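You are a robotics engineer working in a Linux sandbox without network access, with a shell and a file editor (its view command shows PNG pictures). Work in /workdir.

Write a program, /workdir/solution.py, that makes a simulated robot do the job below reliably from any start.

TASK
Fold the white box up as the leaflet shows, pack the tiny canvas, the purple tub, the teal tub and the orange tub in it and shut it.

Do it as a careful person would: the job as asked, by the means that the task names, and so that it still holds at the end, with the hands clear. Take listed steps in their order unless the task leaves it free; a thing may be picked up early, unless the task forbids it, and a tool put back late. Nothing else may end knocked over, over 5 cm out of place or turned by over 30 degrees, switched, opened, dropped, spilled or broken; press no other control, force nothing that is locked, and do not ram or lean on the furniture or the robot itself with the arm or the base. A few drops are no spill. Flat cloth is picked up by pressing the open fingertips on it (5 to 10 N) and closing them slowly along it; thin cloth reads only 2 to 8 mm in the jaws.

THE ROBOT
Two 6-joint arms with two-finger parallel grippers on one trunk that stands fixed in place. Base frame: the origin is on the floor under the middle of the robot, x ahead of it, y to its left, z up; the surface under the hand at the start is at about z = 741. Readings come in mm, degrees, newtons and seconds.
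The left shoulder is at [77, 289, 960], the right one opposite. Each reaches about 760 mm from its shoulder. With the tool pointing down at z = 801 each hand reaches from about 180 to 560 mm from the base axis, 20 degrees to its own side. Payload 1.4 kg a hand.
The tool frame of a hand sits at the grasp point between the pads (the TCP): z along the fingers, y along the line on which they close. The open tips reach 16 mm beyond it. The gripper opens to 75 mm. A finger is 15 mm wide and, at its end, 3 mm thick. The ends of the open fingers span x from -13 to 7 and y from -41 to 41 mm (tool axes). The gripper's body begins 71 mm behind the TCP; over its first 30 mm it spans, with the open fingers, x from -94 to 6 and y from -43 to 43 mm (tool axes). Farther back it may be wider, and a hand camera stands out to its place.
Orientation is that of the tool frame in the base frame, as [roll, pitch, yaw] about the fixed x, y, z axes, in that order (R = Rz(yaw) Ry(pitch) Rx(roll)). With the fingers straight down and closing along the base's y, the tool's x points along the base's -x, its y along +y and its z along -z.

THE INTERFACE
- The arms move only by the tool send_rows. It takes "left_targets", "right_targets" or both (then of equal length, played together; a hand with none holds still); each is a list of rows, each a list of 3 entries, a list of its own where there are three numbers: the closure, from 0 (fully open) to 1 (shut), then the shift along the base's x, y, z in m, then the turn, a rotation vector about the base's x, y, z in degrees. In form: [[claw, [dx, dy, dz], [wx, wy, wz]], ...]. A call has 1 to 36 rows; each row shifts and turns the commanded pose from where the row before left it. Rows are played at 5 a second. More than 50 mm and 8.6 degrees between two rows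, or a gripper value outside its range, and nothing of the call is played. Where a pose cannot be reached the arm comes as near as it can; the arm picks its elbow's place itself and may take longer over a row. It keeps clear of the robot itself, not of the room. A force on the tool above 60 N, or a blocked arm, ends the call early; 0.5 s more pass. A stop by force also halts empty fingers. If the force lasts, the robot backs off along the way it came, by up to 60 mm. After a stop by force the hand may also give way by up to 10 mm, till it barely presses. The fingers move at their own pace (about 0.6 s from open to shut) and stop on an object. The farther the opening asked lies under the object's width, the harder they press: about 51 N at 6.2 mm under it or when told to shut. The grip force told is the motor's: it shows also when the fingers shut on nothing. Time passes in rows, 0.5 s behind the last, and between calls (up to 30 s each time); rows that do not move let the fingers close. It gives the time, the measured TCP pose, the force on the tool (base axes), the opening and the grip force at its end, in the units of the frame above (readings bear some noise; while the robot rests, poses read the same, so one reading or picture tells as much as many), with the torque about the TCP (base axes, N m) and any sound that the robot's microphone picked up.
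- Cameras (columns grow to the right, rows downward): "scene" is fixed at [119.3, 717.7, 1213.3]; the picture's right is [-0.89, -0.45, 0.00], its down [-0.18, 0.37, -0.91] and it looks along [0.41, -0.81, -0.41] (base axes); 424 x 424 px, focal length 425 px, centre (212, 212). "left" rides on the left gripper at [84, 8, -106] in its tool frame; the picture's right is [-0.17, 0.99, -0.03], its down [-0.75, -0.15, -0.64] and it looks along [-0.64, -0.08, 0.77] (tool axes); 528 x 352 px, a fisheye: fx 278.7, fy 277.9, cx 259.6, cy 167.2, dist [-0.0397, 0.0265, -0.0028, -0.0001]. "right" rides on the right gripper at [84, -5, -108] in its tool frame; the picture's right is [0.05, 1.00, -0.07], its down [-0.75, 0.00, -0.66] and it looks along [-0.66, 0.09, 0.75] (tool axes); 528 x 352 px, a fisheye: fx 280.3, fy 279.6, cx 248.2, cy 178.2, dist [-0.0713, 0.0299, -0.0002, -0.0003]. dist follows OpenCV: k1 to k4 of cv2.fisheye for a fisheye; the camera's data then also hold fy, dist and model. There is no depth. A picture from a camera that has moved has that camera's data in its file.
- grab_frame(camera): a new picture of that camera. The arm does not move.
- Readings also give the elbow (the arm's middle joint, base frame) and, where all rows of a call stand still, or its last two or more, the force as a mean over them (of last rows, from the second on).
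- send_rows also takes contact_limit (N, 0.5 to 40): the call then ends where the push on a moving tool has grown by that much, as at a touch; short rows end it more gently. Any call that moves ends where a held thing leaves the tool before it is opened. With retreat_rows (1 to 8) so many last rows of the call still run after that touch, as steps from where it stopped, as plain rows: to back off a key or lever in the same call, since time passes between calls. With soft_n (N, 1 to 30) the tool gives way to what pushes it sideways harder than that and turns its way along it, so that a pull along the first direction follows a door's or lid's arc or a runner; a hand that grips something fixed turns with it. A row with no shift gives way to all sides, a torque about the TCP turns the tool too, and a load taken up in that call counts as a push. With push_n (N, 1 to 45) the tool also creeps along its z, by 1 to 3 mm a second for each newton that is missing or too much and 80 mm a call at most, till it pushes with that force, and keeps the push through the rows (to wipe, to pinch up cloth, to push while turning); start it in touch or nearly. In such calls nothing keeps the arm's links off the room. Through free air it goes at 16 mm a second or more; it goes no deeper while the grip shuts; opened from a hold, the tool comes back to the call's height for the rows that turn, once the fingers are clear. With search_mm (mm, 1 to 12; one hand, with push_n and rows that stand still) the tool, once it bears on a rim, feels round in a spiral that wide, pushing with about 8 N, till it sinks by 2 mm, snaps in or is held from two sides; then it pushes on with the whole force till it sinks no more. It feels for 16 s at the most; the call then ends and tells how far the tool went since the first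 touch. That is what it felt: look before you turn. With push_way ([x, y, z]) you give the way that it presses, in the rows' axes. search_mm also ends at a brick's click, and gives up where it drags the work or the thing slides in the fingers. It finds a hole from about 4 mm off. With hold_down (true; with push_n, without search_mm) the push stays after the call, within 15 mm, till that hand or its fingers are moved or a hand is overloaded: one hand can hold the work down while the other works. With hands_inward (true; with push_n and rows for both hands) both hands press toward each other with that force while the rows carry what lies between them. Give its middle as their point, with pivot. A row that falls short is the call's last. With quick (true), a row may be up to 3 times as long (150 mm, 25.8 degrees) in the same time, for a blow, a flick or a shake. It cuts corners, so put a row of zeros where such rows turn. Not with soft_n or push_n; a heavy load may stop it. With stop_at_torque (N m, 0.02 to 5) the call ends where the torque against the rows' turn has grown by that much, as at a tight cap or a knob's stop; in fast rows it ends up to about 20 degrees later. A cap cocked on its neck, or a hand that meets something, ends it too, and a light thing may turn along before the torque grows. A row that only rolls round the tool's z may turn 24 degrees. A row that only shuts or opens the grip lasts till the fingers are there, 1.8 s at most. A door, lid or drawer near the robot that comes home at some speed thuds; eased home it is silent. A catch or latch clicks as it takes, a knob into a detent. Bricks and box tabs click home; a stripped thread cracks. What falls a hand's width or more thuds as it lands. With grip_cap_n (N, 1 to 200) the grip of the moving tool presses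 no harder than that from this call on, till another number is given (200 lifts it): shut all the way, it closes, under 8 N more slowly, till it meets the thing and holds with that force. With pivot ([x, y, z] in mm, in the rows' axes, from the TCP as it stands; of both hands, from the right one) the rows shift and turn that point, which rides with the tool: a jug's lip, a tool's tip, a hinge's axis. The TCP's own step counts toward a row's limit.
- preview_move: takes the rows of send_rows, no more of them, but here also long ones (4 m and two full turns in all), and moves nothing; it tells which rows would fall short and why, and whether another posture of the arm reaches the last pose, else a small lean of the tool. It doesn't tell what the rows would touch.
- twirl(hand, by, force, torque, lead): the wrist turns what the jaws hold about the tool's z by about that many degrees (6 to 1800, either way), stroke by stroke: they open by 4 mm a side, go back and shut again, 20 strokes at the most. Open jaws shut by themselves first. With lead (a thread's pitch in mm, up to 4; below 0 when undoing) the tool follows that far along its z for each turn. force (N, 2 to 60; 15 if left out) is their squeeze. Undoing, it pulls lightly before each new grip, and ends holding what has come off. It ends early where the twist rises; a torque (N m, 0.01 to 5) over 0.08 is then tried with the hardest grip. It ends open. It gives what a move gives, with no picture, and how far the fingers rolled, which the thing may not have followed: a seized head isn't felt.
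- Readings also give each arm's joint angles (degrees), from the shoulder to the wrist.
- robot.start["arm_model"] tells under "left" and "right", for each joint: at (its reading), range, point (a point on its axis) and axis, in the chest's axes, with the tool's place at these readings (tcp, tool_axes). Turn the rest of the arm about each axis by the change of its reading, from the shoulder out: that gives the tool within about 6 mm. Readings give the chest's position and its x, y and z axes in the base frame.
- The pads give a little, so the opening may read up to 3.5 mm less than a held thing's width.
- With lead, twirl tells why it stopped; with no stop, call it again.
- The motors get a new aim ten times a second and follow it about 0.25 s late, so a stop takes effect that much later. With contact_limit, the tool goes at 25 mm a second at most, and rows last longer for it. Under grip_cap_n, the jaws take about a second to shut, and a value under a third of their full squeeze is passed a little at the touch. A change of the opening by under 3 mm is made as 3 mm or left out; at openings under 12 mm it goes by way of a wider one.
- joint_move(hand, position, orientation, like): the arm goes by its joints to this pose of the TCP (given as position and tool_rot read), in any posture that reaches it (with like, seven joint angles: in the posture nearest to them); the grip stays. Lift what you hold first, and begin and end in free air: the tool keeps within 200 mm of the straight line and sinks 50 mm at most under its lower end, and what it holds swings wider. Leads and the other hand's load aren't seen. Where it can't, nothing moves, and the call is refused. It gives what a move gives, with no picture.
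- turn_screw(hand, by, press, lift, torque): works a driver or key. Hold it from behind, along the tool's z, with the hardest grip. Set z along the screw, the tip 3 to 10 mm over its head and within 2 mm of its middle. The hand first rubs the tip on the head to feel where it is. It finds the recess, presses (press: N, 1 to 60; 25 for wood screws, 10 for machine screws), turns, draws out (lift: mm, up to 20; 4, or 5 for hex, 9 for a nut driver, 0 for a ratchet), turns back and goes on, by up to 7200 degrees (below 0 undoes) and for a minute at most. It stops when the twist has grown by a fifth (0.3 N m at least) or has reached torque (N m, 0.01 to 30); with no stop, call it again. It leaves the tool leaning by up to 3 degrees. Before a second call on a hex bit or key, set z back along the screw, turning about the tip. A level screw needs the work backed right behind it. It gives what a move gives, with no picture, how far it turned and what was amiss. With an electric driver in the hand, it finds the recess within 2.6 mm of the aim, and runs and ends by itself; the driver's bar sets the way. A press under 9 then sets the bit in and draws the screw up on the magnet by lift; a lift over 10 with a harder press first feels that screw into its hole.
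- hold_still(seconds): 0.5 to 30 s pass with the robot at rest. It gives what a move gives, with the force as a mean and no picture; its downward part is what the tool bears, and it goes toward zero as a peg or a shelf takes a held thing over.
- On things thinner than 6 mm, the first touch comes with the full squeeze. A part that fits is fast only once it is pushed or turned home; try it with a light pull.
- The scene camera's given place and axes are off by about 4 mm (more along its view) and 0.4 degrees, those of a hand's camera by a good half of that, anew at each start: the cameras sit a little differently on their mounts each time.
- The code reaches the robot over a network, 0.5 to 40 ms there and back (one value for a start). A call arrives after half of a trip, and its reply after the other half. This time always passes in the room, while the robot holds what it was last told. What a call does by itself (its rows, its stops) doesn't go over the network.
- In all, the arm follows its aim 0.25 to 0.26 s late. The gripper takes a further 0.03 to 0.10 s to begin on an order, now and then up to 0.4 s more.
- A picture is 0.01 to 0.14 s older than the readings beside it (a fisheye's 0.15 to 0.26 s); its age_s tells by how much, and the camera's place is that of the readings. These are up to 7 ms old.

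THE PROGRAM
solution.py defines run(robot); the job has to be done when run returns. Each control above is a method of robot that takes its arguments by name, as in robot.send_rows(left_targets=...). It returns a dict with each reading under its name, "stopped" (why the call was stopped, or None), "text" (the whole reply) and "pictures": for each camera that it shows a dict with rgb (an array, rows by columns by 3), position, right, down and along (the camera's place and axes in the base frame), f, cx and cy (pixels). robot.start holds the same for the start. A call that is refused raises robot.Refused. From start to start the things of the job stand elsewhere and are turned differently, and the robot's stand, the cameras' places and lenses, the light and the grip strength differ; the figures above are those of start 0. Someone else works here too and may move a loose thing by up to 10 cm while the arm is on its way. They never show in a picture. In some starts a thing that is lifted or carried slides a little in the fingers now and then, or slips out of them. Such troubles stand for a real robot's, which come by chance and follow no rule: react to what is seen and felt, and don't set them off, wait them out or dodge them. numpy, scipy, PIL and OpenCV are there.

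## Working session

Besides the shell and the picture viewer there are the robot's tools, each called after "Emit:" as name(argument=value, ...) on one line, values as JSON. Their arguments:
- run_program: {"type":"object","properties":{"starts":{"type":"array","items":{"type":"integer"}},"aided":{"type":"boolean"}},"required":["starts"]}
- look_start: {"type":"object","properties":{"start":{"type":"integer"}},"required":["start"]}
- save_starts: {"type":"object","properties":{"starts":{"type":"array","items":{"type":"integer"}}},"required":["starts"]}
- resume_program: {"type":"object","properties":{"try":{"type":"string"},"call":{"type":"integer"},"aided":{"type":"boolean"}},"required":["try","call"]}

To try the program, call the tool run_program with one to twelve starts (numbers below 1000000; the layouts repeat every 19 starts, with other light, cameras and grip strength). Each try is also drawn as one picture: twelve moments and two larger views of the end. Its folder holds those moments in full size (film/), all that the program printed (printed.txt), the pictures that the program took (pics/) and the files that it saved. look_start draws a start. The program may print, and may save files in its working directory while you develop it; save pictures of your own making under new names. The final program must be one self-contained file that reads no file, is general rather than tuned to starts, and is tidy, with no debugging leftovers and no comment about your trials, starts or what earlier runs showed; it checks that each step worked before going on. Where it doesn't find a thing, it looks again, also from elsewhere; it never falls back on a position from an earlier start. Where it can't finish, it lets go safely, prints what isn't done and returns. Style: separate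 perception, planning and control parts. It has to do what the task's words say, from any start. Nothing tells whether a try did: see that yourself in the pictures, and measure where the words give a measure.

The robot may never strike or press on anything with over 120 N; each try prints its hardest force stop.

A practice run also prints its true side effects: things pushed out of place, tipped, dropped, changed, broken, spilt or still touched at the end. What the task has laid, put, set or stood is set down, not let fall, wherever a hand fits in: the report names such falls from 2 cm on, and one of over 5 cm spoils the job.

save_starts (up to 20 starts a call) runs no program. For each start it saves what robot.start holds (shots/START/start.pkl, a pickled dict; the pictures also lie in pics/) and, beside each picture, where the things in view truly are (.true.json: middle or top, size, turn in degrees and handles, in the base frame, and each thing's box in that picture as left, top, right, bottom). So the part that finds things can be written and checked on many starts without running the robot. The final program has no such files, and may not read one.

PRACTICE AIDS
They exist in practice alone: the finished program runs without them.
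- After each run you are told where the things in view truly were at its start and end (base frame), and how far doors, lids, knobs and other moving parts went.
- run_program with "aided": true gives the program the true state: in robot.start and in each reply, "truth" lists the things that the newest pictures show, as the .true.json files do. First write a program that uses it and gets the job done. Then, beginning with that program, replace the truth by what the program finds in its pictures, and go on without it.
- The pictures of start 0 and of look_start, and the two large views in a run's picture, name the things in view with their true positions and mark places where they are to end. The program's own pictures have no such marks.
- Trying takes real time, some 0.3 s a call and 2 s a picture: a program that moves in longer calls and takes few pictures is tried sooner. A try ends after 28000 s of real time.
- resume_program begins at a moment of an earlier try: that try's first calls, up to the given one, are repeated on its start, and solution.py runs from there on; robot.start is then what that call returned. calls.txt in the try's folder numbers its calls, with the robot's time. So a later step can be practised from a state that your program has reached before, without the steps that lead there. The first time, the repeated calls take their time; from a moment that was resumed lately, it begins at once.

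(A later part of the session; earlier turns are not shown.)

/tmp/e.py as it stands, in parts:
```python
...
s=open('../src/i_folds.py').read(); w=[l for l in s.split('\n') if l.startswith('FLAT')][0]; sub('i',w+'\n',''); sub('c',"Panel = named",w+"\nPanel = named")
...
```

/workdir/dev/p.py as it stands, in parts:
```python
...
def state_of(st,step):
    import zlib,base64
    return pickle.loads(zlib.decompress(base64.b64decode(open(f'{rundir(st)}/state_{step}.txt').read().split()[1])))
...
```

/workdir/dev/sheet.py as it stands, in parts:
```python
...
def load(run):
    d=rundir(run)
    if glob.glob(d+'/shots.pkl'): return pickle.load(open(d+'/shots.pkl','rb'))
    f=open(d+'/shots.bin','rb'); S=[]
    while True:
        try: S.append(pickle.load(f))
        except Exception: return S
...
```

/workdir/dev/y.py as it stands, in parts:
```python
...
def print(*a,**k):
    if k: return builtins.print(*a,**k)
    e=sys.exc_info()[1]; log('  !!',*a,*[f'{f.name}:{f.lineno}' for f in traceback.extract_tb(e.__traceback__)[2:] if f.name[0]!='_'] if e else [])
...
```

```bash
cd /workdir && cat src/j_job.py
```

```text
# ========================================================================================= the job

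CAMERAS = (*HANDS, 'scene')


class Worker:
    """The moves and looks that all steps share."""

    def __init__(self, robot):
        self.robot, self.hands, self.world = robot, Hands(robot), World()
        self.arms, self.calibration, self.work = self.hands.arms, None, None
        self.failures = 0  # of the step in hand

    def view(self, camera):
        return View(camera, self.robot.grab_frame(camera=camera)['pictures'][camera], self.hands)

    def space(self, hand, without=None, **options):
        return Space(self.hands, hand, self.world.obstacles(without), self.world.level, **options)

    def travel(self, hand, goal, rest=1, **options):
        way, room = self.space(hand, **options).way(self.hands.aim(hand), goal)
        if room < -6:
            raise Trouble(f'there is no free way for the {hand} hand')
        self.hands.move(hand, *way, step=45, rest=rest)
        self.hands.hang_free(hand)

    def rest(self, hand):
        goal = rest_pose(self.arms[hand], self.world.level)
        if norm(goal.p - self.hands.aim(hand).p) > 20:
            self.travel(hand, goal, rest=0)

    def watch(self, hand, target, heading=None, distance=450):
        """Aims a hand's camera at a point, from that hand's own side unless a heading is given."""
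        heading = -90 * self.arms[hand].side if heading is None else heading
        self.travel(hand, roomiest(self.space(hand).room, watch_poses(target, heading, distance), 15)[0])

    def survey(self, hand, expected=None, anew=False):
        """Measures the box, as `hand` will meet it. The panels in `expected` have been moved, to about these angles."""
        views, expected = [self.view(camera) for camera in (hand, OTHER[hand], 'scene')], expected or {}
        before, self.world.box = self.world.box, self.world.box.folded(expected)
        found = (not anew and follow_box(views, before, expected)) or search_box(views, self.world.box, 2 if self.failures < 2 else 3)
        if not found:
            raise Trouble('the box is not where it was')
        tips = self.hands.pose(hand).p
        slip = found.views[0].p + found.views[0].R @ views[0].R.T @ (tips - views[0].p) - tips
        self.world.box = found.box.moved(found.box.origin - slip * [1, 1, 0], found.box.yaw)
        return self.world.box

    def hold_down(self, hand, x, y, lean=0.0, gap=0.0):
        """Sets the fingertips on the card and keeps them pressing."""
        box, arm = self.world.box, self.arms[hand]
        hover = tips_at(box.at(x, y, CARD + 6), box.tool(0, lean, -90 * arm.side), gap)
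        self.travel(hand, hover)
        self.hands.settle(hand, hover, within=1.5)
        touching = shifted(self.hands.aim(hand), -Z * 6)
        self.hands.move(hand, touching, arm.pressing(touching, -Z * 17), step=5, rest=2)

    def lift_off(self, hand, height=30):
        pose = self.hands.pose(hand)._replace(gap=self.hands.aim(hand).gap)
        self.hands.move(hand, *(shifted(pose, Z * z) for z in (0, 4, 12, height)), grip_cap_n=200)
        self.hands.hang_free(hand)

    def look_from(self, hand, pose):
        """A list with the view from a pose; empty if the hand can't get there."""
        space = self.space(hand)
        way, room = space.way(self.hands.aim(hand), pose) if space.room(pose) > 0 else (None, -1)
        if room < 0:
            return []
        with suppress(Trouble):  # a view from where the hand got to serves as well
            self.hands.move(hand, *way, step=45, rest=2)
        self.hands.hang_free(hand)
        return [self.view(hand)]

    def look_round(self):
        """Finds the blank, the table and the things, and learns the errors of the arms."""
        views, self.world = [self.view(camera) for camera in CAMERAS], World()
        for x, y, z, heading, lean in ((380, 110, 200, 0, 15), (340, 170, 170, -90, -10), (420, 150, 170, -130, -10),
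                                       (400, 200, 110, -20, 35), (380, 330, 190, -20, 15)):
            for hand, arm in self.arms.items():
                place = vec(x, (y + 20 * self.failures) * arm.side, TABLE_LEVEL + z)
                views += self.look_from(hand, Pose(place, tool(heading * arm.side, lean), OPEN))
        self.calibration = Calibration(self.hands, find_blank(views, TABLE_LEVEL))
        self.world.box = self.calibration.learn(views)
        if self.calibration.rests_on(views) < 3:
            raise Trouble('the blank is nowhere to be seen')
        for turn, (hand, arm) in product((-50, 40), self.arms.items()):
            middle = self.world.box.at(*MIDDLE)
            self.rest(OTHER[hand])
            poses = watch_poses(middle, arm.azimuth(middle) - turn * arm.side, 330)
            views += self.look_from(hand, roomiest(self.space(hand).room, poses, 15)[0])
        views.append(self.view('scene'))
        self.world.box = self.calibration.learn(views)
        if self.calibration.rests_on(views) < 6 or not self.calibration.rests_on(views[-4:]):
            raise Trouble('the blank is not seen clearly')
        self.world.table = Table(views, self.world.box)
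        self.work = work_place(self.world.table)
        for name in THINGS:
            place = find_thing(name, views, self.world.table, self.world.box)
            if place:
                self.world.things[name] = place

    def calibrate(self):
        """Refines the arms' errors in the postures that the folding takes."""
        box, views = self.world.box, []
        for hand, arm in self.arms.items():
            self.rest(OTHER[hand])
            for x, y, z, heading, lean, toward in ((0, 150, 70, 0, 35, -90), (40, 120, 85, -90, 35, 0), (-50, 140, 85, -90, 28, 180),
                                                   (0, 130, 50, -90, 0, 0), (-10, 70, 75, 0, 20, 90), (0, 30, 70, 60, 0, 0)):
                place = box.at(x, MIDDLE[1] + y * arm.side, z)
                views += self.look_from(hand, Pose(place, box.tool(heading * arm.side, lean, toward * arm.side), OPEN))
        self.calibration.blanks.append(box)
        self.world.box = self.calibration.learn(views)


class Carrier(Worker):
    """The steps that move the things and the box about."""

    just_found = None

    def search(self, name):
        """Looks all over the table for a thing, from ever new places."""
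        views = []
        for x, y in ((560, 130), (420, 300), (380, 40), (620, 330), (420, 480)):
            for hand, arm in self.arms.items():
                target = vec(x, y * arm.side, self.world.level)
                self.rest(OTHER[hand])
                self.watch(hand, target, arm.azimuth(target), 300)
                views.append(self.view(hand))
            views.append(self.view('scene'))
            place = find_thing(name, views, self.world.table, self.world.box)
            if place:
                self.world.things[name], self.just_found = place, name
                return
        raise Trouble(f'the {name} is nowhere to be seen')

    def find_missing(self):
        for name in THINGS:
            if name not in self.world.things:
                self.search(name)

    def spot(self, name, hand):
        """Where a hand's camera sees a thing, near the place that it is thought to have; or None."""
        was, view = self.world.things[name], self.view(hand)
        now, score = match_thing(name, [view], self.world.table, self.world.box, was.p)
        if score < (0.42 if name == CANVAS else 0.3):
            return None
        sight = now.p + Z * SIZES[name][2] - view.p
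        away, doubt = unit(sight * [1, 1, 0]), 10 * norm(sight[:2]) / abs(sight[2])  # a flat view tells distance poorly
        return now._replace(p=now.p - away * np.clip((now.p - was.p) @ away, -doubt, doubt) / (1 + (24 / doubt) ** 2))

    def plan(self, name, goals, holds=HOLDS):
        spaces = {hand: self.space(hand, name, alone=True) for hand in HANDS}
        return plan_carry(spaces, name, self.world.things[name], goals, holds)

    def carry(self, plan):
        """Picks a thing up and sets it down. If it has gone or slips, finds it anew and leaves it at that."""
        _, name, hand, take, put, goal = plan
        hands, things, was = self.hands, self.world.things, self.world.things[name]
        self.rest(OTHER[hand])
        self.travel(hand, backed(take), rest=2, without=name)
        # The white canvas on the white card can't be told from one side; a search just before has seen it from many.
        now, self.just_found = self.spot(name, hand) or (was if name == self.just_found else None), None
        if now is None:
            return self.search(name)
        things[name], shift, turn = now, (now.p - was.p) * [1, 1, 0], wrap(now.yaw - was.yaw, 180) * (name == CANVAS)
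        if norm(shift) > 16 or abs(turn) > 12:
            return
        wanted = shifted(turned(take, was.p, Z * turn), shift)
        take = next(pose for pose in [wanted, *between(wanted, take, 2)] if self.arms[hand].reaches(pose))
        if abs((take.p - wanted.p) @ take.R[:, 1]) > 3:  # a finger would come down on the thing
            return
        for pose in (backed(take, 35), take):
            hands.approach(hand, pose)
        hands.grip(hand, 0, rest=5, grip_cap_n=18)
        if self.holds(hand):
            load = np.r_[(things[name].p + Z * 18 - take.p) @ take.R, SIZES[name][0] / 2 + 2]
            hands.move(hand, lifted(self.arms[hand], take)._replace(gap=0), step=12)
            try:
                self.travel(hand, shifted(put, Z * 16)._replace(gap=0), without=name, load=load)
            except Trouble:
                put, goal = take, things[name]
                self.travel(hand, shifted(put, Z * 16)._replace(gap=0), without=name, load=load)
        arrived = self.holds(hand)
        for z in (8, 0) if arrived else ():
            hands.approach(hand, shifted(put, Z * z)._replace(gap=0))
            arrived, things[name] = self.holds(hand), goal
        self.release(name, hand)
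        now = self.spot(name, hand)
        if now is None and not arrived:
            return self.search(name)
        things[name] = now or goal

    def release(self, name, hand):
        """Opens the fingers and backs them off. A thing that clings to one is felt, set down again and wiped off."""
        hands = self.hands
        down = hands.aim(hand)._replace(gap=min(hands.read(hand).gap + 14, OPEN))
        for wipe in (0, 8, 11, 14):
            hands.grip(hand, down.gap, grip_cap_n=200)
            if wipe:
                hands.move(hand, shifted(down, -Z * wipe), step=4, rest=1)
            hands.move(hand, backed(down, SIZES[name][2] + 12), step=25)
            hands.grip(hand, 0, rest=5, grip_cap_n=10)
            if not self.holds(hand):
                break
            hands.move(hand, down._replace(gap=0), step=12)
        hands.grip(hand, down.gap, grip_cap_n=200)
        hands.move(hand, backed(down, 70), step=25)
        hands.grip(hand, OPEN)

    def holds(self, hand):
        return self.hands.read(hand).gap > 12

    def holds_card(self, hand):
        return 0.2 < self.hands.read(hand).gap

    def is_parked(self, name, parking):
        place = self.world.things[name]
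        obstacles = np.vstack([self.world.obstacles(name), self.work.folded(OPEN_TRAY).points()[::2]])
        spaces = {hand: Space(self.hands, hand, obstacles[obstacles[:, 2] > self.world.level + 8], self.world.level, alone=True) for hand in HANDS}
        return parking.allows(name, place) and plan_carry(spaces, name, place, [self.slot(name, self.work)], HOLDS[:3])

    def slot(self, name, box):
        return Place(box.at(*SLOTS[name], CARD), box.yaw)

    def make_room(self):
        """Brings the things out of the box's way and into easy reach."""
        self.find_missing()
        parking = Parking(self.world, self.work, list(self.arms.values()))
        for _ in range(12):
            waiting = [name for name in THINGS if not self.is_parked(name, parking)]
            if not waiting:
                return
            plans = [self.plan(name, parking.places(name)) for name in waiting]
            if not any(plans):
                plans = [self.plan(name, parking.places(name, relay=True)) for name in waiting]
            if not any(plans):
                break
            self.carry(min(filter(None, plans), key=lambda plan: plan.cost))
        del self.world.things[waiting[0]]  # its place may have been misjudged
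        raise Trouble(f'the {waiting[0]} could not be moved')

    def draw_toward(self, goal):
        """Takes the box by a side wall and draws it toward a place."""
        hands, spaces = self.hands, {hand: self.space(hand, alone=True) for hand in HANDS}
        (hand, wall, take, draw, leave, drawn), _ = roomiest(
            lambda way: min(map(spaces[way.hand].freedom, [backed(way.take[0]), *way.take, *way.draw, way.leave, backed(way.leave)])),
            drawings(self.world.box, goal), 12)
        self.rest(OTHER[hand])
        self.travel(hand, backed(take[0], 35))
        hands.approach(hand, take[0])
        extra = hands.aim(hand).p - take[0].p
        hands.move(hand, *(shifted(pose, extra) for pose in take), step=8, rest=2, grip_cap_n=200)
        if not self.holds_card(hand):
            hands.move(hand, take[0])
            raise Trouble(f'the {wall} has slipped out of the fingers')
        self.world.box = part_way(self.world.box, drawn, 0.5)  # the best guess if the move ends early
        hands.move(hand, *draw, step=15, rest=1)
        self.world.box = drawn
        hands.settle(hand, draw[-1], within=2)
        hands.move(hand, leave, step=8, rest=1)
        hands.move(hand, backed(leave, 35))
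        hands.grip(hand, OPEN)
        self.watch(OTHER[hand], drawn.origin)
        self.survey(hand, {} if drawn.is_locked() else {wall: drawn.angles[wall]})

    def misplacement(self):
        box = self.world.box
        return norm(box.origin - self.work.origin) + 2.5 * abs(wrap(box.yaw - self.work.yaw))

    def draw_box(self, within=24):
        """Draws the box to its work place."""
        for attempt in range(6):
            if self.misplacement() < within + 4 * attempt:
                return
            self.draw_toward(self.work)
        raise Trouble('the box could not be drawn to its work place')

    def take_stock(self):
        """Looks the box over from both sides, and draws it back if the work has shifted it."""
        for _ in range(2):
            for hand in HANDS:
                self.watch(hand, self.world.box.at(*MIDDLE))
            self.survey('left')
            if self.misplacement() < 22:
                return
            self.draw_box(16)

    def is_packed(self, name):
        x, y, _ = self.world.box.local(foot_outline(name, self.world.things[name])).T
        return abs(x).max() < 77 and -75 < y.min() and y.max() < 64

    def check_contents(self):
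        """Looks into the box from above, and finds anew any thing that isn't there."""
        box = self.world.box
< truncated lines 297-446 >
...lf.work.origin[1:]), self.work.yaw))

    def fetch_blank(self):
        """Folds up whichever side wall is easiest to get at where the blank lies, and draws the blank by it to its work place."""
        box = self.world.box
        stance = self.stance([name for name in SIDES if box.angles[name] > FLAT] or SIDES, HANDS)
        self.rest(stance.hand)
        self.watch(OTHER[stance.hand], box.hinge(stance.name)[0])
        within_reach = 7 + Astride(self.space(stance.hand, stance.name), box, stance, 19).most_lean() / 3
        more_than_before = min(box.angles[stance.name] + 1, 40)
        self.crease(stance, 145, max(within_reach, more_than_before))
        self.draw_box()

    def fold_sides(self):
        self.bare_edge('near side')
        for name in reversed(SIDES):
            if self.opening(name) < 60:
                self.watch('right', self.world.box.origin)
                self.crease(self.stance([name], ['left']), 145, 60)
        self.take_stock()
        self.hold_down('right', 0, -165, 25)
        for name in SIDES:
            self.press_side(name)
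        self.lift_off('right')

    def fold_ear(self, name, hand, goal, enough):
        """Takes an ear by its upper edge and swings it far in, so that it comes to rest square to its wall."""
        hands, arm, wall = self.hands, self.arms[hand], PANELS[name].parent
        for more in (0, 5, 9, 9, None):
            box = self.world.box
            start = box.angles[name]
            if start >= enough:
                return
            if more is None:
                raise Trouble(f'the {name} does not stay folded in')
            angles = [angle for angle in np.linspace(start, goal + more, 30) if arm.reaches(ear_pose(arm, box, name, 0, {name: angle}, angle), 2)]
            angles = list(dropwhile(lambda angle: not arm.reaches(ear_pose(arm, box, name, 0, {}, angle), 3), angles))
            if not angles:
                raise Trouble(f'the {name} is out of reach')
            around = ear_pose(arm, box, name, 50, {}, angles[0])
            self.travel(hand, arm.raised(around, 30))
            hands.approach(hand, around)
            hands.grip(hand, 0, rest=3, grip_cap_n=200)
            held = self.holds_card(hand) and hands.read(hand).gap < 6
            if held:
                hands.move(hand, *(ear_pose(arm, box, name, 0, {name: angle, wall: 89}, angle) for angle in angles[::-2][::-1]), rest=8)
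                hands.move(hand, *(ear_pose(arm, box, name, 0, {name: angle, wall: 89}) for angle in np.linspace(angles[-1], 97, 5)))
            hands.grip(hand, 30)
            hands.rise(hand, 35)
            hands.grip(hand, OPEN)
            self.survey(hand, {wall: 86, name: 87 if held else start})

    def fold_back_ears(self):
        self.take_stock()
        self.hold_down('left', 0, 140, gap=70)
        for name in ('far back ear', 'near back ear'):
            self.fold_ear(name, 'right', 165, 85)
        self.lift_off('left')

    def fold_front_ears(self):
        self.take_stock()
        self.hold_down('right', 0, -165, 25)
        self.crease(stances(['top'], ['left'])[0], 46, 9)
        for name in ('far front ear', 'near front ear'):
            self.fold_ear(name, 'left', 158, 80)
        self.lift_off('right')

    def push_along(self, hand, x, stations, bias, other=None):
        """Leads a fingertip through stations over the front wall (left hand) or the back wall (right hand).

        `bias` is what has to be added to the soft arm's aim; it is kept up to date.
        """
        box, arm = self.world.box, self.arms[hand]
        for station in stations:
            goal, tip = at_station(box, arm.side, x, station)
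            aim = arm.pressing(shifted(goal, bias), box.R @ vec(0, *station[5:]), goal.p + goal.R @ tip + bias)
            self.hands.move_both({hand: [aim], **({OTHER[hand]: [other]} if other else {})}, step=10, rest=1)
            pose = self.hands.pose(hand)
            bias[:] = np.clip(bias + 0.6 * (goal.p - pose.p + (goal.R - pose.R) @ tip), -8, 8)
            if self.hands.force(hand)[2] > 25:
                raise Trouble('the card has jammed')

    def roll_front(self):
        """Pushes the front wall up by its hem, and rolls that over the ears."""
        self.crease(stances(['top'], ['left'])[0], 46, 6)
        hands, box = self.hands, self.survey('left')
        wall = box.angles['front']
        y, z = beyond_wall(1, wall * (wall > FLAT), self.opening('top'), 50)
        outside, under = (tips_at(box.at(HEM_X, y + ahead, max(z - 11, 5)), box.tool(0, 40, -90), 0) for ahead in (20, 0))
        self.travel('left', shifted(outside, Z * 8))
        hands.approach('left', outside)
        hands.move('left', shifted(hands.aim('left'), under.p - outside.p), step=8)
        self.world.box = box.folded(SPRUNG)
        self.push_along('left', HEM_X, [station for station in ROLLING if station[0] > wall - FLAT], np.zeros(3))

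    def roll_front_again(self):
        """Rolls a front wall that has sprung half-way back."""
        poses = [astride_front(self.world.box, *station) for station in ROLLING_AGAIN]
        self.travel('left', backed(poses[0], 60))
        self.hands.move('left', *poses, step=6, turn=4)

    def lock_front(self):
        """Pinches the hem against the wall, and presses on the rim till the tabs click into their slots."""
        hands, box = self.hands, self.world.box

        def pinch(height, lean, gap):
            return with_tip(box.at(HEM_X, 77.5, height), box.tool(0, lean, 180), gap)

        lean = next((lean for lean in (25, 22, 19) if self.arms['left'].reaches(pinch(28, lean, 13), 3)), 16)
        hands.move('left', pinch(30, 0, 13), pinch(26, lean, 13), step=8, rest=1)
        for _ in range(3):
            for squeeze in (10, 18, 28, 40):  # the tabs have to scrape over the floor
                if hands.read('left').gap > 7.5:
                    hands.grip('left', 0, rest=5, grip_cap_n=squeeze)
            for height in (10, 3, -3, -9, -15):  # a light grip lets them find their slots
                if hands.clicks < 2 and hands.force('left')[2] < 40:
                    hands.move('left', pinch(height, lean, 0), step=4, rest=2, grip_cap_n=7)
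            hands.move('left', pinch(26, lean, 0), step=8)
            if hands.clicks >= 2:
                break
        hands.grip('left', 40, grip_cap_n=200)
        hands.rise('left', 65)

    def fold_front(self):
        if not self.failures:
            self.hands.clicks = 0
        if self.hands.clicks < 2:
            self.take_stock()
            self.hold_down('right', -10, -38, 15)
            if self.world.box.angles['front'] < 30:
                self.roll_front()
            else:
                self.roll_front_again()
            self.lock_front()
            self.lift_off('right')
        if self.hands.clicks < 2:
            raise Trouble('the tabs of the front wall did not click home')
        self.world.box = self.world.box.folded(LOCKED)

    def fold_lid_flaps(self):
        self.take_stock()
        self.watch('left', self.world.box.at(0, -210, 0))
        self.crease(stances(['flap'], ['right'])[0], 117, 50)
        self.take_stock()
        self.bare_edge('near wing')
        for name in WINGS:
            self.watch('left', self.world.box.at(0, -210, 0))
            self.crease(self.stance([name], ['right']), 165, 85)

    def raise_back(self):
        """Folds the back wall up by one of the lid's wings, with the left hand holding the tray."""
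        self.take_stock()
        hands, box, (left, right) = self.hands, self.world.box, self.arms.values()
        holding = tips_at(box.at(-60, 77.4, 30), box.tool(0, 22, 180), 30)
        self.travel('left', shifted(holding, Z * 35))
        hands.approach('left', holding)
        hands.grip('left', 0, rest=2, grip_cap_n=30)
        holding = shifted(hands.aim('left'), -Z * 4)
        around = wing_pose(box, box.angles['back'], box.angles['lid'])._replace(gap=40)
        self.travel('right', backed(around, 55))
        hands.approach('right', around)
        hands.grip('right', 0, rest=3, grip_cap_n=200)
        for back, lid, force in RAISING:
            push, crease = box.R @ vec(0, sin(back), cos(back) - 0.3) * force, box.folded({'back': back}).on('back', (-83, -131.7, 0))
            hands.move_both({'left': [left.pressing(holding, -push * [1, 1, 0])], 'right': [right.pressing(wing_pose(box, back, lid), push, crease)]},
                            step=10, turn=4, rest=10 * (back > 90))
        hands.grip('right', 40)
        hands.move('right', backed(hands.aim('right'), 55))
        hands.grip('right', OPEN)
        hands.grip('left', 30)
        hands.rise('left', 45)
        self.watch('left', box.origin)
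        if self.survey('right', {'back': 33, 'lid': -2}).lid_slope() < 12:
            raise Trouble('the back wall does not stay raised')

    def reach_under_lid(self):
        box = self.world.box
        _, y, z = box.local(box.folded({'back': min(box.angles['back'], 35), 'lid': min(box.angles['lid'], 0)}).on('lid', (0, -284, 0)))
        outside, under = (tips_at(box.at(0, y + ahead, max(0.75 * z - 15, 6)), box.tool(0, 48, 90), 0) for ahead in (-35, 25))
        self.travel('right', outside)
        self.hands.move('right', under)

    def shove_back(self):
        """Pushes the box back by its front wall, if it has slid that way."""
        box = self.world.box
        if (slid := self.work.local(box.origin)[1]) > 40:
            outside, pushing = (tips_at(box.at(0, y, 25), box.tool(-90, 15), OPEN) for y in (100, 86 - slid))
            self.travel('left', shifted(outside, Z * 50))
            self.hands.move('left', outside, pushing, shifted(pushing, box.R @ vec(0, 40, 40)), step=12)
            self.world.box = box.moved(box.at(0, -slid, 0), box.yaw)

    def swing_lid(self, bias):
        """The right hand swings the lid over the tray, while the left one backs the box."""
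        self.watch('right', self.work.at(*MIDDLE))
        self.shove_back()
        self.travel('left', in_front(self.world.box, 110, 55))
        self.hands.approach('left', in_front(self.survey('left'), 84, 42))
        self.reach_under_lid()
        self.push_along('right', 0, SWINGING, bias)

    def lid_lag(self, station, flap, bias):
        """Takes the left hand back and the right one to a station, and measures how far the lid is behind it."""
        clear_of_rim = shifted(self.hands.aim('left'), self.world.box.R @ vec(0, 6, 12))
        self.hands.move('left', clear_of_rim, in_front(self.world.box, 110, 74), in_front(self.world.box, 128, 56), step=12)
        self.push_along('right', 0, [station], bias)
        expected = {'back': 89, 'lid': station[1] - 2}
        self.world.box = self.world.box.folded({**expected, **dict.fromkeys(WINGS, 89), 'flap': flap})
        return sum(station[:2]) - self.survey('left', expected).lid_slope()

    def tuck_flap(self, bias):
        """Lowers the lid while the left hand bends its flap in. Gives how far the lid then lags the right hand."""
        lag = np.clip(self.lid_lag(TUCKING[0], 58, bias), -4, 10)
        hands, box = self.hands, self.world.box
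        hands.move('left', at_flap(box, 55, 25), at_flap(box, 85), step=10, rest=1)
        hands.approach('left', at_flap(box, 105))
        extra = hands.aim('left').p - at_flap(box, 105).p
        for station, guide in zip(ahead_by(lag, TUCKING), GUIDING):
            self.push_along('right', 0, [station], bias, shifted(in_front(box, *guide), extra))
            extra += 0.6 * np.clip(box.at(0, *guide) - tip_of(hands.pose('left')), -5, 5)
        return self.lid_lag(TUCKING[-1], 90, bias)

    def shut(self):
        """Swings the lid over, tucks its flap in, presses it down and sees that it stays."""
        hands, bias = self.hands, np.zeros(3)
        self.swing_lid(bias)
        for _ in range(3):
            lag = self.tuck_flap(bias)
            if lag < 8:
                break
        else:
            self.push_along('right', 0, [TUCKING[0], *reversed(SWINGING[-4:])], bias)
            raise Trouble('the flap does not go in')
        self.push_along('right', 0, ahead_by(np.clip(lag, 0, 5), CLOSING), bias)
        hands.move('right', hands.aim('right'), rest=25)
        hands.grip('right', OPEN)
        self.lift_off('right', 90)
        self.world.box = self.world.box.folded(dict.fromkeys(NAMES[1:], 90.0))
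        for hand in HANDS:
            self.watch(hand, self.world.box.origin, distance=380)
        if not shows_shut([self.view(hand) for hand in HANDS], self.world.box):
            raise Trouble('the lid does not stay shut')


class Job(Folder):
    """The steps in their order, each tried again after a mishap."""

    TRIES = 6

    def steps(self):
        return [self.look_round, self.make_room, self.fetch_blank, self.calibrate, self.fold_sides, self.fold_back_ears, self.fold_front_ears,
                self.fold_front, self.fold_lid_flaps, self.raise_back, self.pack, self.shut]

    def let_go(self):
        """Ends all pressing and holding, and backs the hands off the work."""
        hands = self.hands
        for hand, arm in self.arms.items():
            pose = hands.pose(hand)._replace(gap=hands.aim(hand).gap)
            with suppress(Trouble):
                hands.move(hand, pose, step=8)
            with suppress(Trouble):
                hands.grip(hand, min(hands.read(hand).gap + 25, OPEN), grip_cap_n=200)
                if pose.p[2] < TABLE_LEVEL + 130:
                    out = backed(hands.aim(hand), 60)
                    hands.move(hand, out if arm.reaches(out) else arm.raised(hands.aim(hand), 60), step=12)
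                hands.hang_free(hand)

    def give_up(self):
        self.let_go()
        for hand in HANDS:
            with suppress(Trouble):
                self.hands.rise(hand, max(TABLE_LEVEL + 160 - self.hands.aim(hand).p[2], 0))

    def recover(self):
        """Lets go and looks the box over, from other places after each failure."""
        self.let_go()
        if self.work:
            for hand, arm in self.arms.items():
                self.watch(hand, self.world.box.at(*MIDDLE), (20 * (self.failures % 4) - 110) * arm.side)
            self.survey('left', anew=True)

    def attempt(self, step):
        """Whether a step could be done."""
        for failures in range(self.TRIES):
            self.failures = failures
            try:
                if failures:
                    self.recover()
                step()
                return True
            except Trouble as trouble:
                print(f'{title(step)}: {trouble}')
        return False


def title(step):
    return step.__name__.replace('_', ' ')


def run(robot):
    job = Job(robot)
    steps = job.steps()
    while steps and job.attempt(steps[0]):
        del steps[0]
    if steps:
        job.give_up()
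        print('Not done:', ', '.join(map(title, steps)))
    else:
        print('The box is folded, packed and shut.')
```

```bash
cd /workdir/dev && ./mk y.py <(echo "TRUTH=False; UNTIL='make_room'") && tail -5 ../solution.py && cat sheet.py | head -40; ls ../runs/*/state_make_room.txt | wc -l
```

```text
            if on: log(line,*[f'{short(n)}={r.angles.get(n,0):.0f}' for n in SHOW])
Hands.send=_sd
_ss=shows_shut
def shows_shut(*a): return DRY or _ss(*a)
TRUTH=False; UNTIL='make_room'
import sys,pickle,cv2,numpy as np,glob
def load(run):
    d=rundir(run)
    if glob.glob(d+'/shots.pkl'): return pickle.load(open(d+'/shots.pkl','rb'))
    f=open(d+'/shots.bin','rb'); S=[]
    while True:
        try: S.append(pickle.load(f))
        except Exception: return S
def rundir(run):
    run=str(run); r,_,st=run.partition(':')
    if r=='last': r=max(int(s.split('/')[-1].split('_')[0]) for s in glob.glob('/workdir/runs/*'))
    return sorted(glob.glob(f'/workdir/runs/{int(r):03d}_start{st or "*"}'))[0]
def tile(ims,cols):
    H=max(i.shape[0] for i in ims);W=max(i.shape[1] for i in ims)
    rows=(len(ims)+cols-1)//cols; out=np.zeros((rows*H,cols*W,3),np.uint8)
    for k,i in enumerate(ims): out[k//cols*H:k//cols*H+i.shape[0],k%cols*W:k%cols*W+i.shape[1]]=i
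    return out
if __name__=='__main__':
    S=load(sys.argv[1]); sel=eval(sys.argv[2]) if len(sys.argv)>2 and sys.argv[2]!='all' else range(len(S)); sc=float(sys.argv[3]) if len(sys.argv)>3 else 1
    ims=[]
    for k in [k for k in sel if k<len(S)]:
        s=S[k]; im=s['pic']['rgb'][:,:,::-1]
        if s['cam']!='scene': im=im[::-1,::-1]
        else: im=im[72:]
        im=(255*(im/255.)**0.8).astype(np.uint8)
        im=cv2.resize(im,None,fx=sc,fy=sc,interpolation=cv2.INTER_CUBIC if sc>1 else cv2.INTER_AREA)
        cv2.putText(im,f"{k} #{s['n']} {s['cam']} {s['tag']}",(4,14),0,0.5,(0,255,255),1); ims.append(im)
    cv2.imwrite('/workdir/v/s.png',tile(ims,min(len(ims),max(1,int(1600/(528*sc))))))
87
```

Emit:
run_program(starts=[80], aided=true)

```text
start 80: the program ran to its end; ended at 642 s after 301 calls; force stops 0; side effects: none; picture: runs/091_start80/film.png
truly, at the start (base frame, mm): white box middle [393.0, 187.0, 742.0], turned -146.0 degrees; tiny canvas middle [573.0, -70.0, 751.0], turned -168.0 degrees; white box inside top [393.0, 186.0, 743.0], turned -146.0 degrees; purple tub middle [584.0, 173.0, 756.0], turned -88.0 degrees; teal tub middle [567.0, -187.0, 755.0], turned 27.0 degrees; orange tub middle [576.0, 96.0, 757.0], turned 100.0 degrees; white box front wall middle [333.0, 274.0, 742.0], turned to -0.0 degrees (shut 90.0, open 0.0); white box wall top middle [317.0, 298.0, 742.0], turned to -0.0 degrees (shut 90.0, open 0.0); white box right front ear middle [240.0, 212.0, 742.0], turned to -0.0 degrees (shut 90.0, open 0.0); white box inner wall middle [301.0, 321.0, 742.0], turned to -0.0 degrees (shut 90.0, open 0.0); white box right side middle [300.0, 124.0, 742.0], turned to -0.0 degrees (shut 90.0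, open 0.0); white box right back ear middle [360.0, 37.0, 742.0], turned to 0.0 degrees (shut 90.0, open 0.0); white box left front ear middle [425.0, 338.0, 742.0], turned to 0.0 degrees (shut 90.0, open 0.0); white box right lid wing middle [427.0, -45.0, 742.0], turned to 0.0 degrees (shut 90.0, open 0.0); white box left side middle [485.0, 250.0, 742.0], turned to -0.0 degrees (shut 90.0, open 0.0); white box back wall middle [452.0, 100.0, 742.0], turned to -0.0 degrees (shut 90.0, open 0.0)
truly, at the end (base frame, mm): white box middle [393.0, 187.0, 742.0], turned -146.0 degrees; tiny canvas middle [573.0, -70.0, 751.0], turned -168.0 degrees; white box inside top [393.0, 186.0, 743.0], turned -146.0 degrees; purple tub middle [584.0, 173.0, 756.0], turned -88.0 degrees; teal tub middle [567.0, -187.0, 755.0], turned 27.0 degrees; orange tub middle [576.0, 96.0, 757.0], turned 100.0 degrees; white box inner wall middle [301.0, 321.0, 742.0], turned to -0.0 degrees (shut 90.0, open 0.0); white box wall top middle [317.0, 298.0, 742.0], turned to -0.0 degrees (shut 90.0, open 0.0); white box left front ear middle [425.0, 338.0, 742.0], turned to 0.0 degrees (shut 90.0, open 0.0); white box front wall middle [333.0, 274.0, 742.0], turned to -0.0 degrees (shut 90.0, open 0.0); white box right front ear middle [240.0, 212.0, 742.0], turned to -0.0 degrees (shut 90.0, open 0.0); white box left side middle [485.0, 250.0, 742.0], turned to -0.0 degrees (shut 90.0, open 0.0); white box left back ear middle [544.0, 164.0, 742.0], turned to -0.0 degrees (shut 90.0, open 0.0); white box back wall middle [452.0, 100.0, 742.0], turned to -0.0 degrees (shut 90.0, open 0.0); square post middle [410.0, -722.0, 751.0], turned 98.0 degrees; square post middle [470.0, -714.0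, 751.0], turned 98.0 degrees
truly, parts that move: white box front wall turns from 90 (shut) to 0 (open) degrees: -0 at the start, -0 to -0 on the way, -0 at the end; white box wall top turns from 90 (shut) to 0 (open) degrees: -0 at the start, -0 to -0 on the way, -0 at the end; white box right front ear turns from 90 (shut) to 0 (open) degrees: -0 at the start, -0 to -0 on the way, -0 at the end; white box inner wall turns from 90 (shut) to 0 (open) degrees: -0 at the start, -0 to -0 on the way, -0 at the end; white box right side turns from 90 (shut) to 0 (open) degrees: -0 at the start, -0 to -0 on the way, -0 at the end; white box right back ear turns from 90 (shut) to 0 (open) degrees: 0 at the start, 0 to 0 on the way, 0 at the end; white box left front ear turns from 90 (shut) to 0 (open) degrees: 0 at the start, 0 to 0 on the way, 0 at the end; white box right lid wing turns from 90 (shut) to 0 (open) degrees: 0 at the start, 0 to 0 on the way, 0 at the end
```

```bash
cd /workdir/dev && ./fin && cmp ../solution.py ../v/solution_089.py && echo clean; ls ../runs | tail -3; ls ../runs/091_start80; head -c 1500 ../runs/091_start80/printed.txt; ls ../runs/*/state_make_room.txt | sed 's|../runs/||; s|/state.*||' | tr '\n' ' '; ./py <<'E'
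S=load('91:80')
print(len(S), S[0].keys(), [(k,s['cam'],s['tag']) for k,s in enumerate(S[:24])])
st=state_of('83:40','make_room'); print(type(st), st.keys() if isinstance(st,dict) else len(st))
E
```

```text
unused ['__init__'] lines 2232 longest 150
clean
089_start88
089_start90
091_start80
calls.txt
film
film.png
log.txt
pics
printed.txt
shots.bin
solution.py
state_look_round.txt
state_make_room.txt
surveys.bin
trace.txt
056_start5 056_start7 056_start9 057_start0 057_start15 057_start5 059_start11 059_start15 059_start7 061_start0 061_start11 061_start2 061_start4 064_start0 064_start11 064_start2 064_start4 065_start1 065_start15 065_start2 065_start7 065_start9 066_start0 066_start1 066_start15 066_start4 066_start7 068_start19 068_start21 068_start22 068_start24 068_start28 068_start29 068_start32 072_start20 072_start25 072_start26 072_start27 072_start30 072_start31 072_start32 072_start33 072_start34 072_start35 072_start36 072_start37 079_start40 079_start41 079_start42 079_start43 079_start49 079_start50 079_start52 079_start55 079_start56 081_start40 081_start41 081_start43 081_start45 081_start48 081_start51 081_start53 081_start54 081_start57 081_start58 081_start59 081_start64 082_start35 082_start36 082_start40 082_start41 082_start43 082_start48 082_start53 082_start54 082_start59 083_start40 083_start41 083_start48 083_start54 083_start59 083_start60 083_start61 083_start62 083_start63 083_start65 088_start66 091_start80 123 dict_keys(['cam', 'pic', 'tag', 'n', 'o', 'sent', 'T', 'box', 'items', 'extra', 'gauge']) [(0, 'left', 'attempt/look_round'), (1, 'right', 'attempt/look_round'), (2, 'scene', 'attempt/look_round'), (3, 'left', 'attempt/look_round/look_from'), (4, 'right', 'attempt/look_round/look_from'), (5, 'left', 'attempt/look_round/look_from'),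 (6, 'right', 'attempt/look_round/look_from'), (7, 'left', 'attempt/look_round/look_from'), (8, 'right', 'attempt/look_round/look_from'), (9, 'left', 'attempt/look_round/look_from'), (10, 'right', 'attempt/look_round/look_from'), (11, 'left', 'attempt/look_round/look_from'), (12, 'right', 'attempt/look_round/look_from'), (13, 'left', 'attempt/look_round/look_from'), (14, 'right', 'attempt/look_round/look_from'), (15, 'left', 'attempt/look_round/look_from'), (16, 'right', 'attempt/look_round/look_from'), (17, 'scene', 'attempt/look_round'), (18, 'left', 'attempt/make_room/find_missing/_se2/search'), (19, 'right', 'attempt/make_room/find_missing/_se2/search'), (20, 'scene', 'attempt/make_room/find_missing/_se2/search'), (21, 'left', 'attempt/make_room/find_missing/_se2/search'), (22, 'right', 'attempt/make_room/find_missing/_se2/search'), (23, 'scene', 'attempt/make_room/find_missing/_se2/search')]
<class 'dict'> dict_keys(['step', 'n', 'errors', 'scene', 'sent', 'box', 'work', 'table', 'things', 'spy', 'spybox'])
```

```bash
cd /workdir && grep -n "def tint" -A8 src/*.py; grep -n "class View" -A50 src/e_sight.py | head -90; grep -n "def from_above" -A14 src/*.py
```

```text
src/e_sight.py:244:def tint(colours):
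src/e_sight.py-245-    """A colour without its brightness: red and blue against green, as logarithms."""
src/e_sight.py-246-    logs = np.log(colours + 6.0)
src/e_sight.py-247-    return logs[..., ::2] - logs[..., 1:2]
src/e_sight.py-248-
src/e_sight.py-249-
src/e_sight.py-250-def from_above(view, z):
src/e_sight.py-251-    """The picture laid onto the table's map, and which cells it shows."""
src/e_sight.py-252-    points = ground_at(z)
11:class View:
12-    """One picture, with its camera's true place and the parts of the robot that may stand in its way."""
13-
14-    def __init__(self, name, picture, hands):
15-        self.name, self.rgb = name, np.asarray(picture['rgb'])
16-        self.focal, self.centre = vec(picture['f'], picture.get('fy', picture['f'])), vec(picture['cx'], picture['cy'])
17-        self.fisheye = picture.get('dist')
18-        u, _, vt = np.linalg.svd(np.c_[picture['right'], picture['down'], picture['along']])
19-        self.mount = vec(*picture['position']), u @ vt
20-        self.arm = hands.arms.get(name)
21-        if self.arm:
22-            p, R, self.gap = hands.read(name)
23-            self.mount = (self.mount[0] - p) @ R, R.T @ self.mount[1]
24-            self.joints = self.arm.loaded_joints(p, R, hands.sent[name])
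25-        self.locate(hands)
26-        self.bulk = np.vstack([hands.arms[hand].capsules(hands.pose(hand))[:9 if hand == name else None] for hand in HANDS])
27-        self.smooth = cv2.GaussianBlur(self.rgb.astype(np.float32), (0, 0), 0.8)
28-        tones = self.smooth @ np.float32([[0, 0.8], [0.2, 0.2], [0.8, 0]]) + 10
29-        level = cv2.blur(cv2.dilate(tones, np.ones((7, 7))), (5, 5))
30-        self.slopes = np.dstack([np.gradient(tones, axis=axis) / level for axis in (1, 0)])
31-
32-    def locate(self, hands):
33-        self.p, self.R = self.place(self.arm.errors if self.arm else hands.scene_errors)
34-
35-    def place(self, errors):
36-        """The camera's position and axes, given the errors of what it stands on."""
37-        shift, turn = errors[-6:-3], rot(errors[-3:])
38-        p, R = self.arm.bent(*self.joints, errors) if self.arm else (np.zeros(3), np.eye(3))
39-        return p + R @ (self.mount[0] + shift), R @ turn @ self.mount[1]
40-
41-    def lens(self, points):
42-        if self.fisheye is None:
43-            return points[..., :2] / np.maximum(points[..., 2:], 1e-6) * self.focal + self.centre
44-        radius = np.maximum(np.hypot(points[..., 0], points[..., 1]), 1e-9)
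45-        angle = np.arctan2(radius, points[..., 2])
46-        k, square = self.fisheye, np.minimum(angle ** 2, 2.0)
47-        bent = angle * (1 + square * (k[0] + square * (k[1] + square * (k[2] + square * k[3]))))
48-        return points[..., :2] * (bent / radius)[..., None] * self.focal + self.centre
49-
50-    def project(self, points):
51-        return self.lens((points - self.p) @ self.R)
52-
53-    def frames(self, uv, border=4):
54-        """Which pixels lie inside the picture and inside a fisheye's circle."""
55-        size = vec(*self.rgb.shape[1::-1])
56-        inside = ((uv > border) & (uv < size - border)).all(-1)
57-        return inside if self.fisheye is None else inside & (norm((uv - self.centre) / self.focal) < 1.0)
58-
59-    def sees(self, points):
60-        """Which points are in the picture and not behind the robot."""
61-        seen = self.frames(self.project(points))
src/e_sight.py:250:def from_above(view, z):
src/e_sight.py-251-    """The picture laid onto the table's map, and which cells it shows."""
src/e_sight.py-252-    points = ground_at(z)
src/e_sight.py-253-    return sample(view.smooth, view.project(points)), view.sees(points)
src/e_sight.py-254-
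src/e_sight.py-255-
src/e_sight.py-256-def shows_shut(views, box):
src/e_sight.py-257-    """Whether two views from opposite sides show the lid's print at the same place, level with the tray's rim."""
src/e_sight.py-258-    def likeness(z):
src/e_sight.py-259-        points = np.array([box.at(x, y, z) for x, y in product(range(-69, 70, 3), repeat=2)])
src/e_sight.py-260-        points = points[views[0].sees(points) & views[1].sees(points)]
src/e_sight.py-261-        a, b = (tints - tints.mean(0) for tints in (tint(sample(view.smooth, view.project(points))) for view in views))
src/e_sight.py-262-        return (a * b).sum() / np.sqrt((a * a).sum() * (b * b).sum() + 1)
src/e_sight.py-263-
src/e_sight.py-264-    return max(map(likeness, range(48, 56))) > 0.5
```

```bash
cd /workdir/dev && ./py <<'E'
st=state_of('91:80','make_room')
print({k:(type(v).__name__, (list(v.keys()) if isinstance(v,dict) else '')) for k,v in st.items()})
print(st['things']); print(st['box'])
S=load('91:80'); print(S[5]['items'], S[5]['box'] if not isinstance(S[5]['box'],tuple) else S[5]['box'][:2]); print(type(S[5]['T']))
E
grep -n "state_\|'table'" n.py y.py | cut -c1-260 | head
```

```text
{'step': ('str', ''), 'n': ('int', ''), 'errors': ('dict', ['left', 'right']), 'scene': ('ndarray', ''), 'sent': ('dict', ['left', 'right']), 'box': ('tuple', ''), 'work': ('tuple', ''), 'table': ('dict', ['level', 'card', 'wood', 'edges', 'taken', 'bare', 'walls']), 'things': ('dict', ['tiny canvas', 'purple tub', 'teal tub']), 'spy': ('dict', ['angles', 'items', 'z', 'gauge']), 'spybox': ('tuple', '')}
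{'tiny canvas': (array([582. , -75. , 740.4]), np.float64(10.0)), 'purple tub': (array([593. , 168. , 740.4]), 0.0), 'teal tub': (array([ 572. , -192. ,  740.4]), 0.0)}
(array([401.5, 182.8, 740.4]), 34.28753599055065, {'floor': 0.0, 'front': 0.0, 'top': 0.0, 'inner': 0.0, 'back': 0.0, 'lid': 0.0, 'flap': 0.0, 'far side': 0.0, 'far front ear': 0.0, 'far back ear': 0.0, 'far wing': 0.0, 'near side': 0.0, 'near front ear': 0.0, 'near back ear': 0.0, 'near wing': 0.0})
{'tiny canvas': {'name': 'tiny canvas', 'centre': [573.0, -70.0, 751.0], 'size': [73.0, 52.0, 18.0], 'yaw': -168.0, 'tilt': 0, 'foot_top_z': [743.0, 760.0]}, 'purple tub': {'name': 'purple tub', 'centre': [584.0, 173.0, 756.0], 'size': [41.0, 41.0, 28.0], 'yaw': -88.0, 'tilt': 4, 'foot_top_z': [740.0, 771.0]}, 'teal tub': {'name': 'teal tub', 'centre': [567.0, -187.0, 755.0], 'size': [41.0, 41.0, 28.0], 'yaw': 27.0, 'tilt': 0, 'foot_top_z': [741.0, 769.0]}, 'orange tub': {'name': 'orange tub', 'centre': [576.0, 96.0, 757.0], 'size': [41.0, 41.0, 28.0], 'yaw': 100.0, 'tilt': 0, 'foot_top_z': [743.0, 771.0]}} (array([392.9, 187.2, 741.2]), 34.39013448372922)
<class 'dict'>
y.py:39:    open(f'state_{name}.txt','w').write(f'{r.n} '+base64.b64encode(zlib.compress(pickle.dumps(D))).decode())
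y.py:43:    J.hands.scene_errors=D['scene']; W.box=Box(*D['box']); J.work=Box(*D['work']); W.table=Table.__new__(Table); W.table.__dict__=D['table']; W.things={k:Place(*v) for k,v in D['things'].items()}
```

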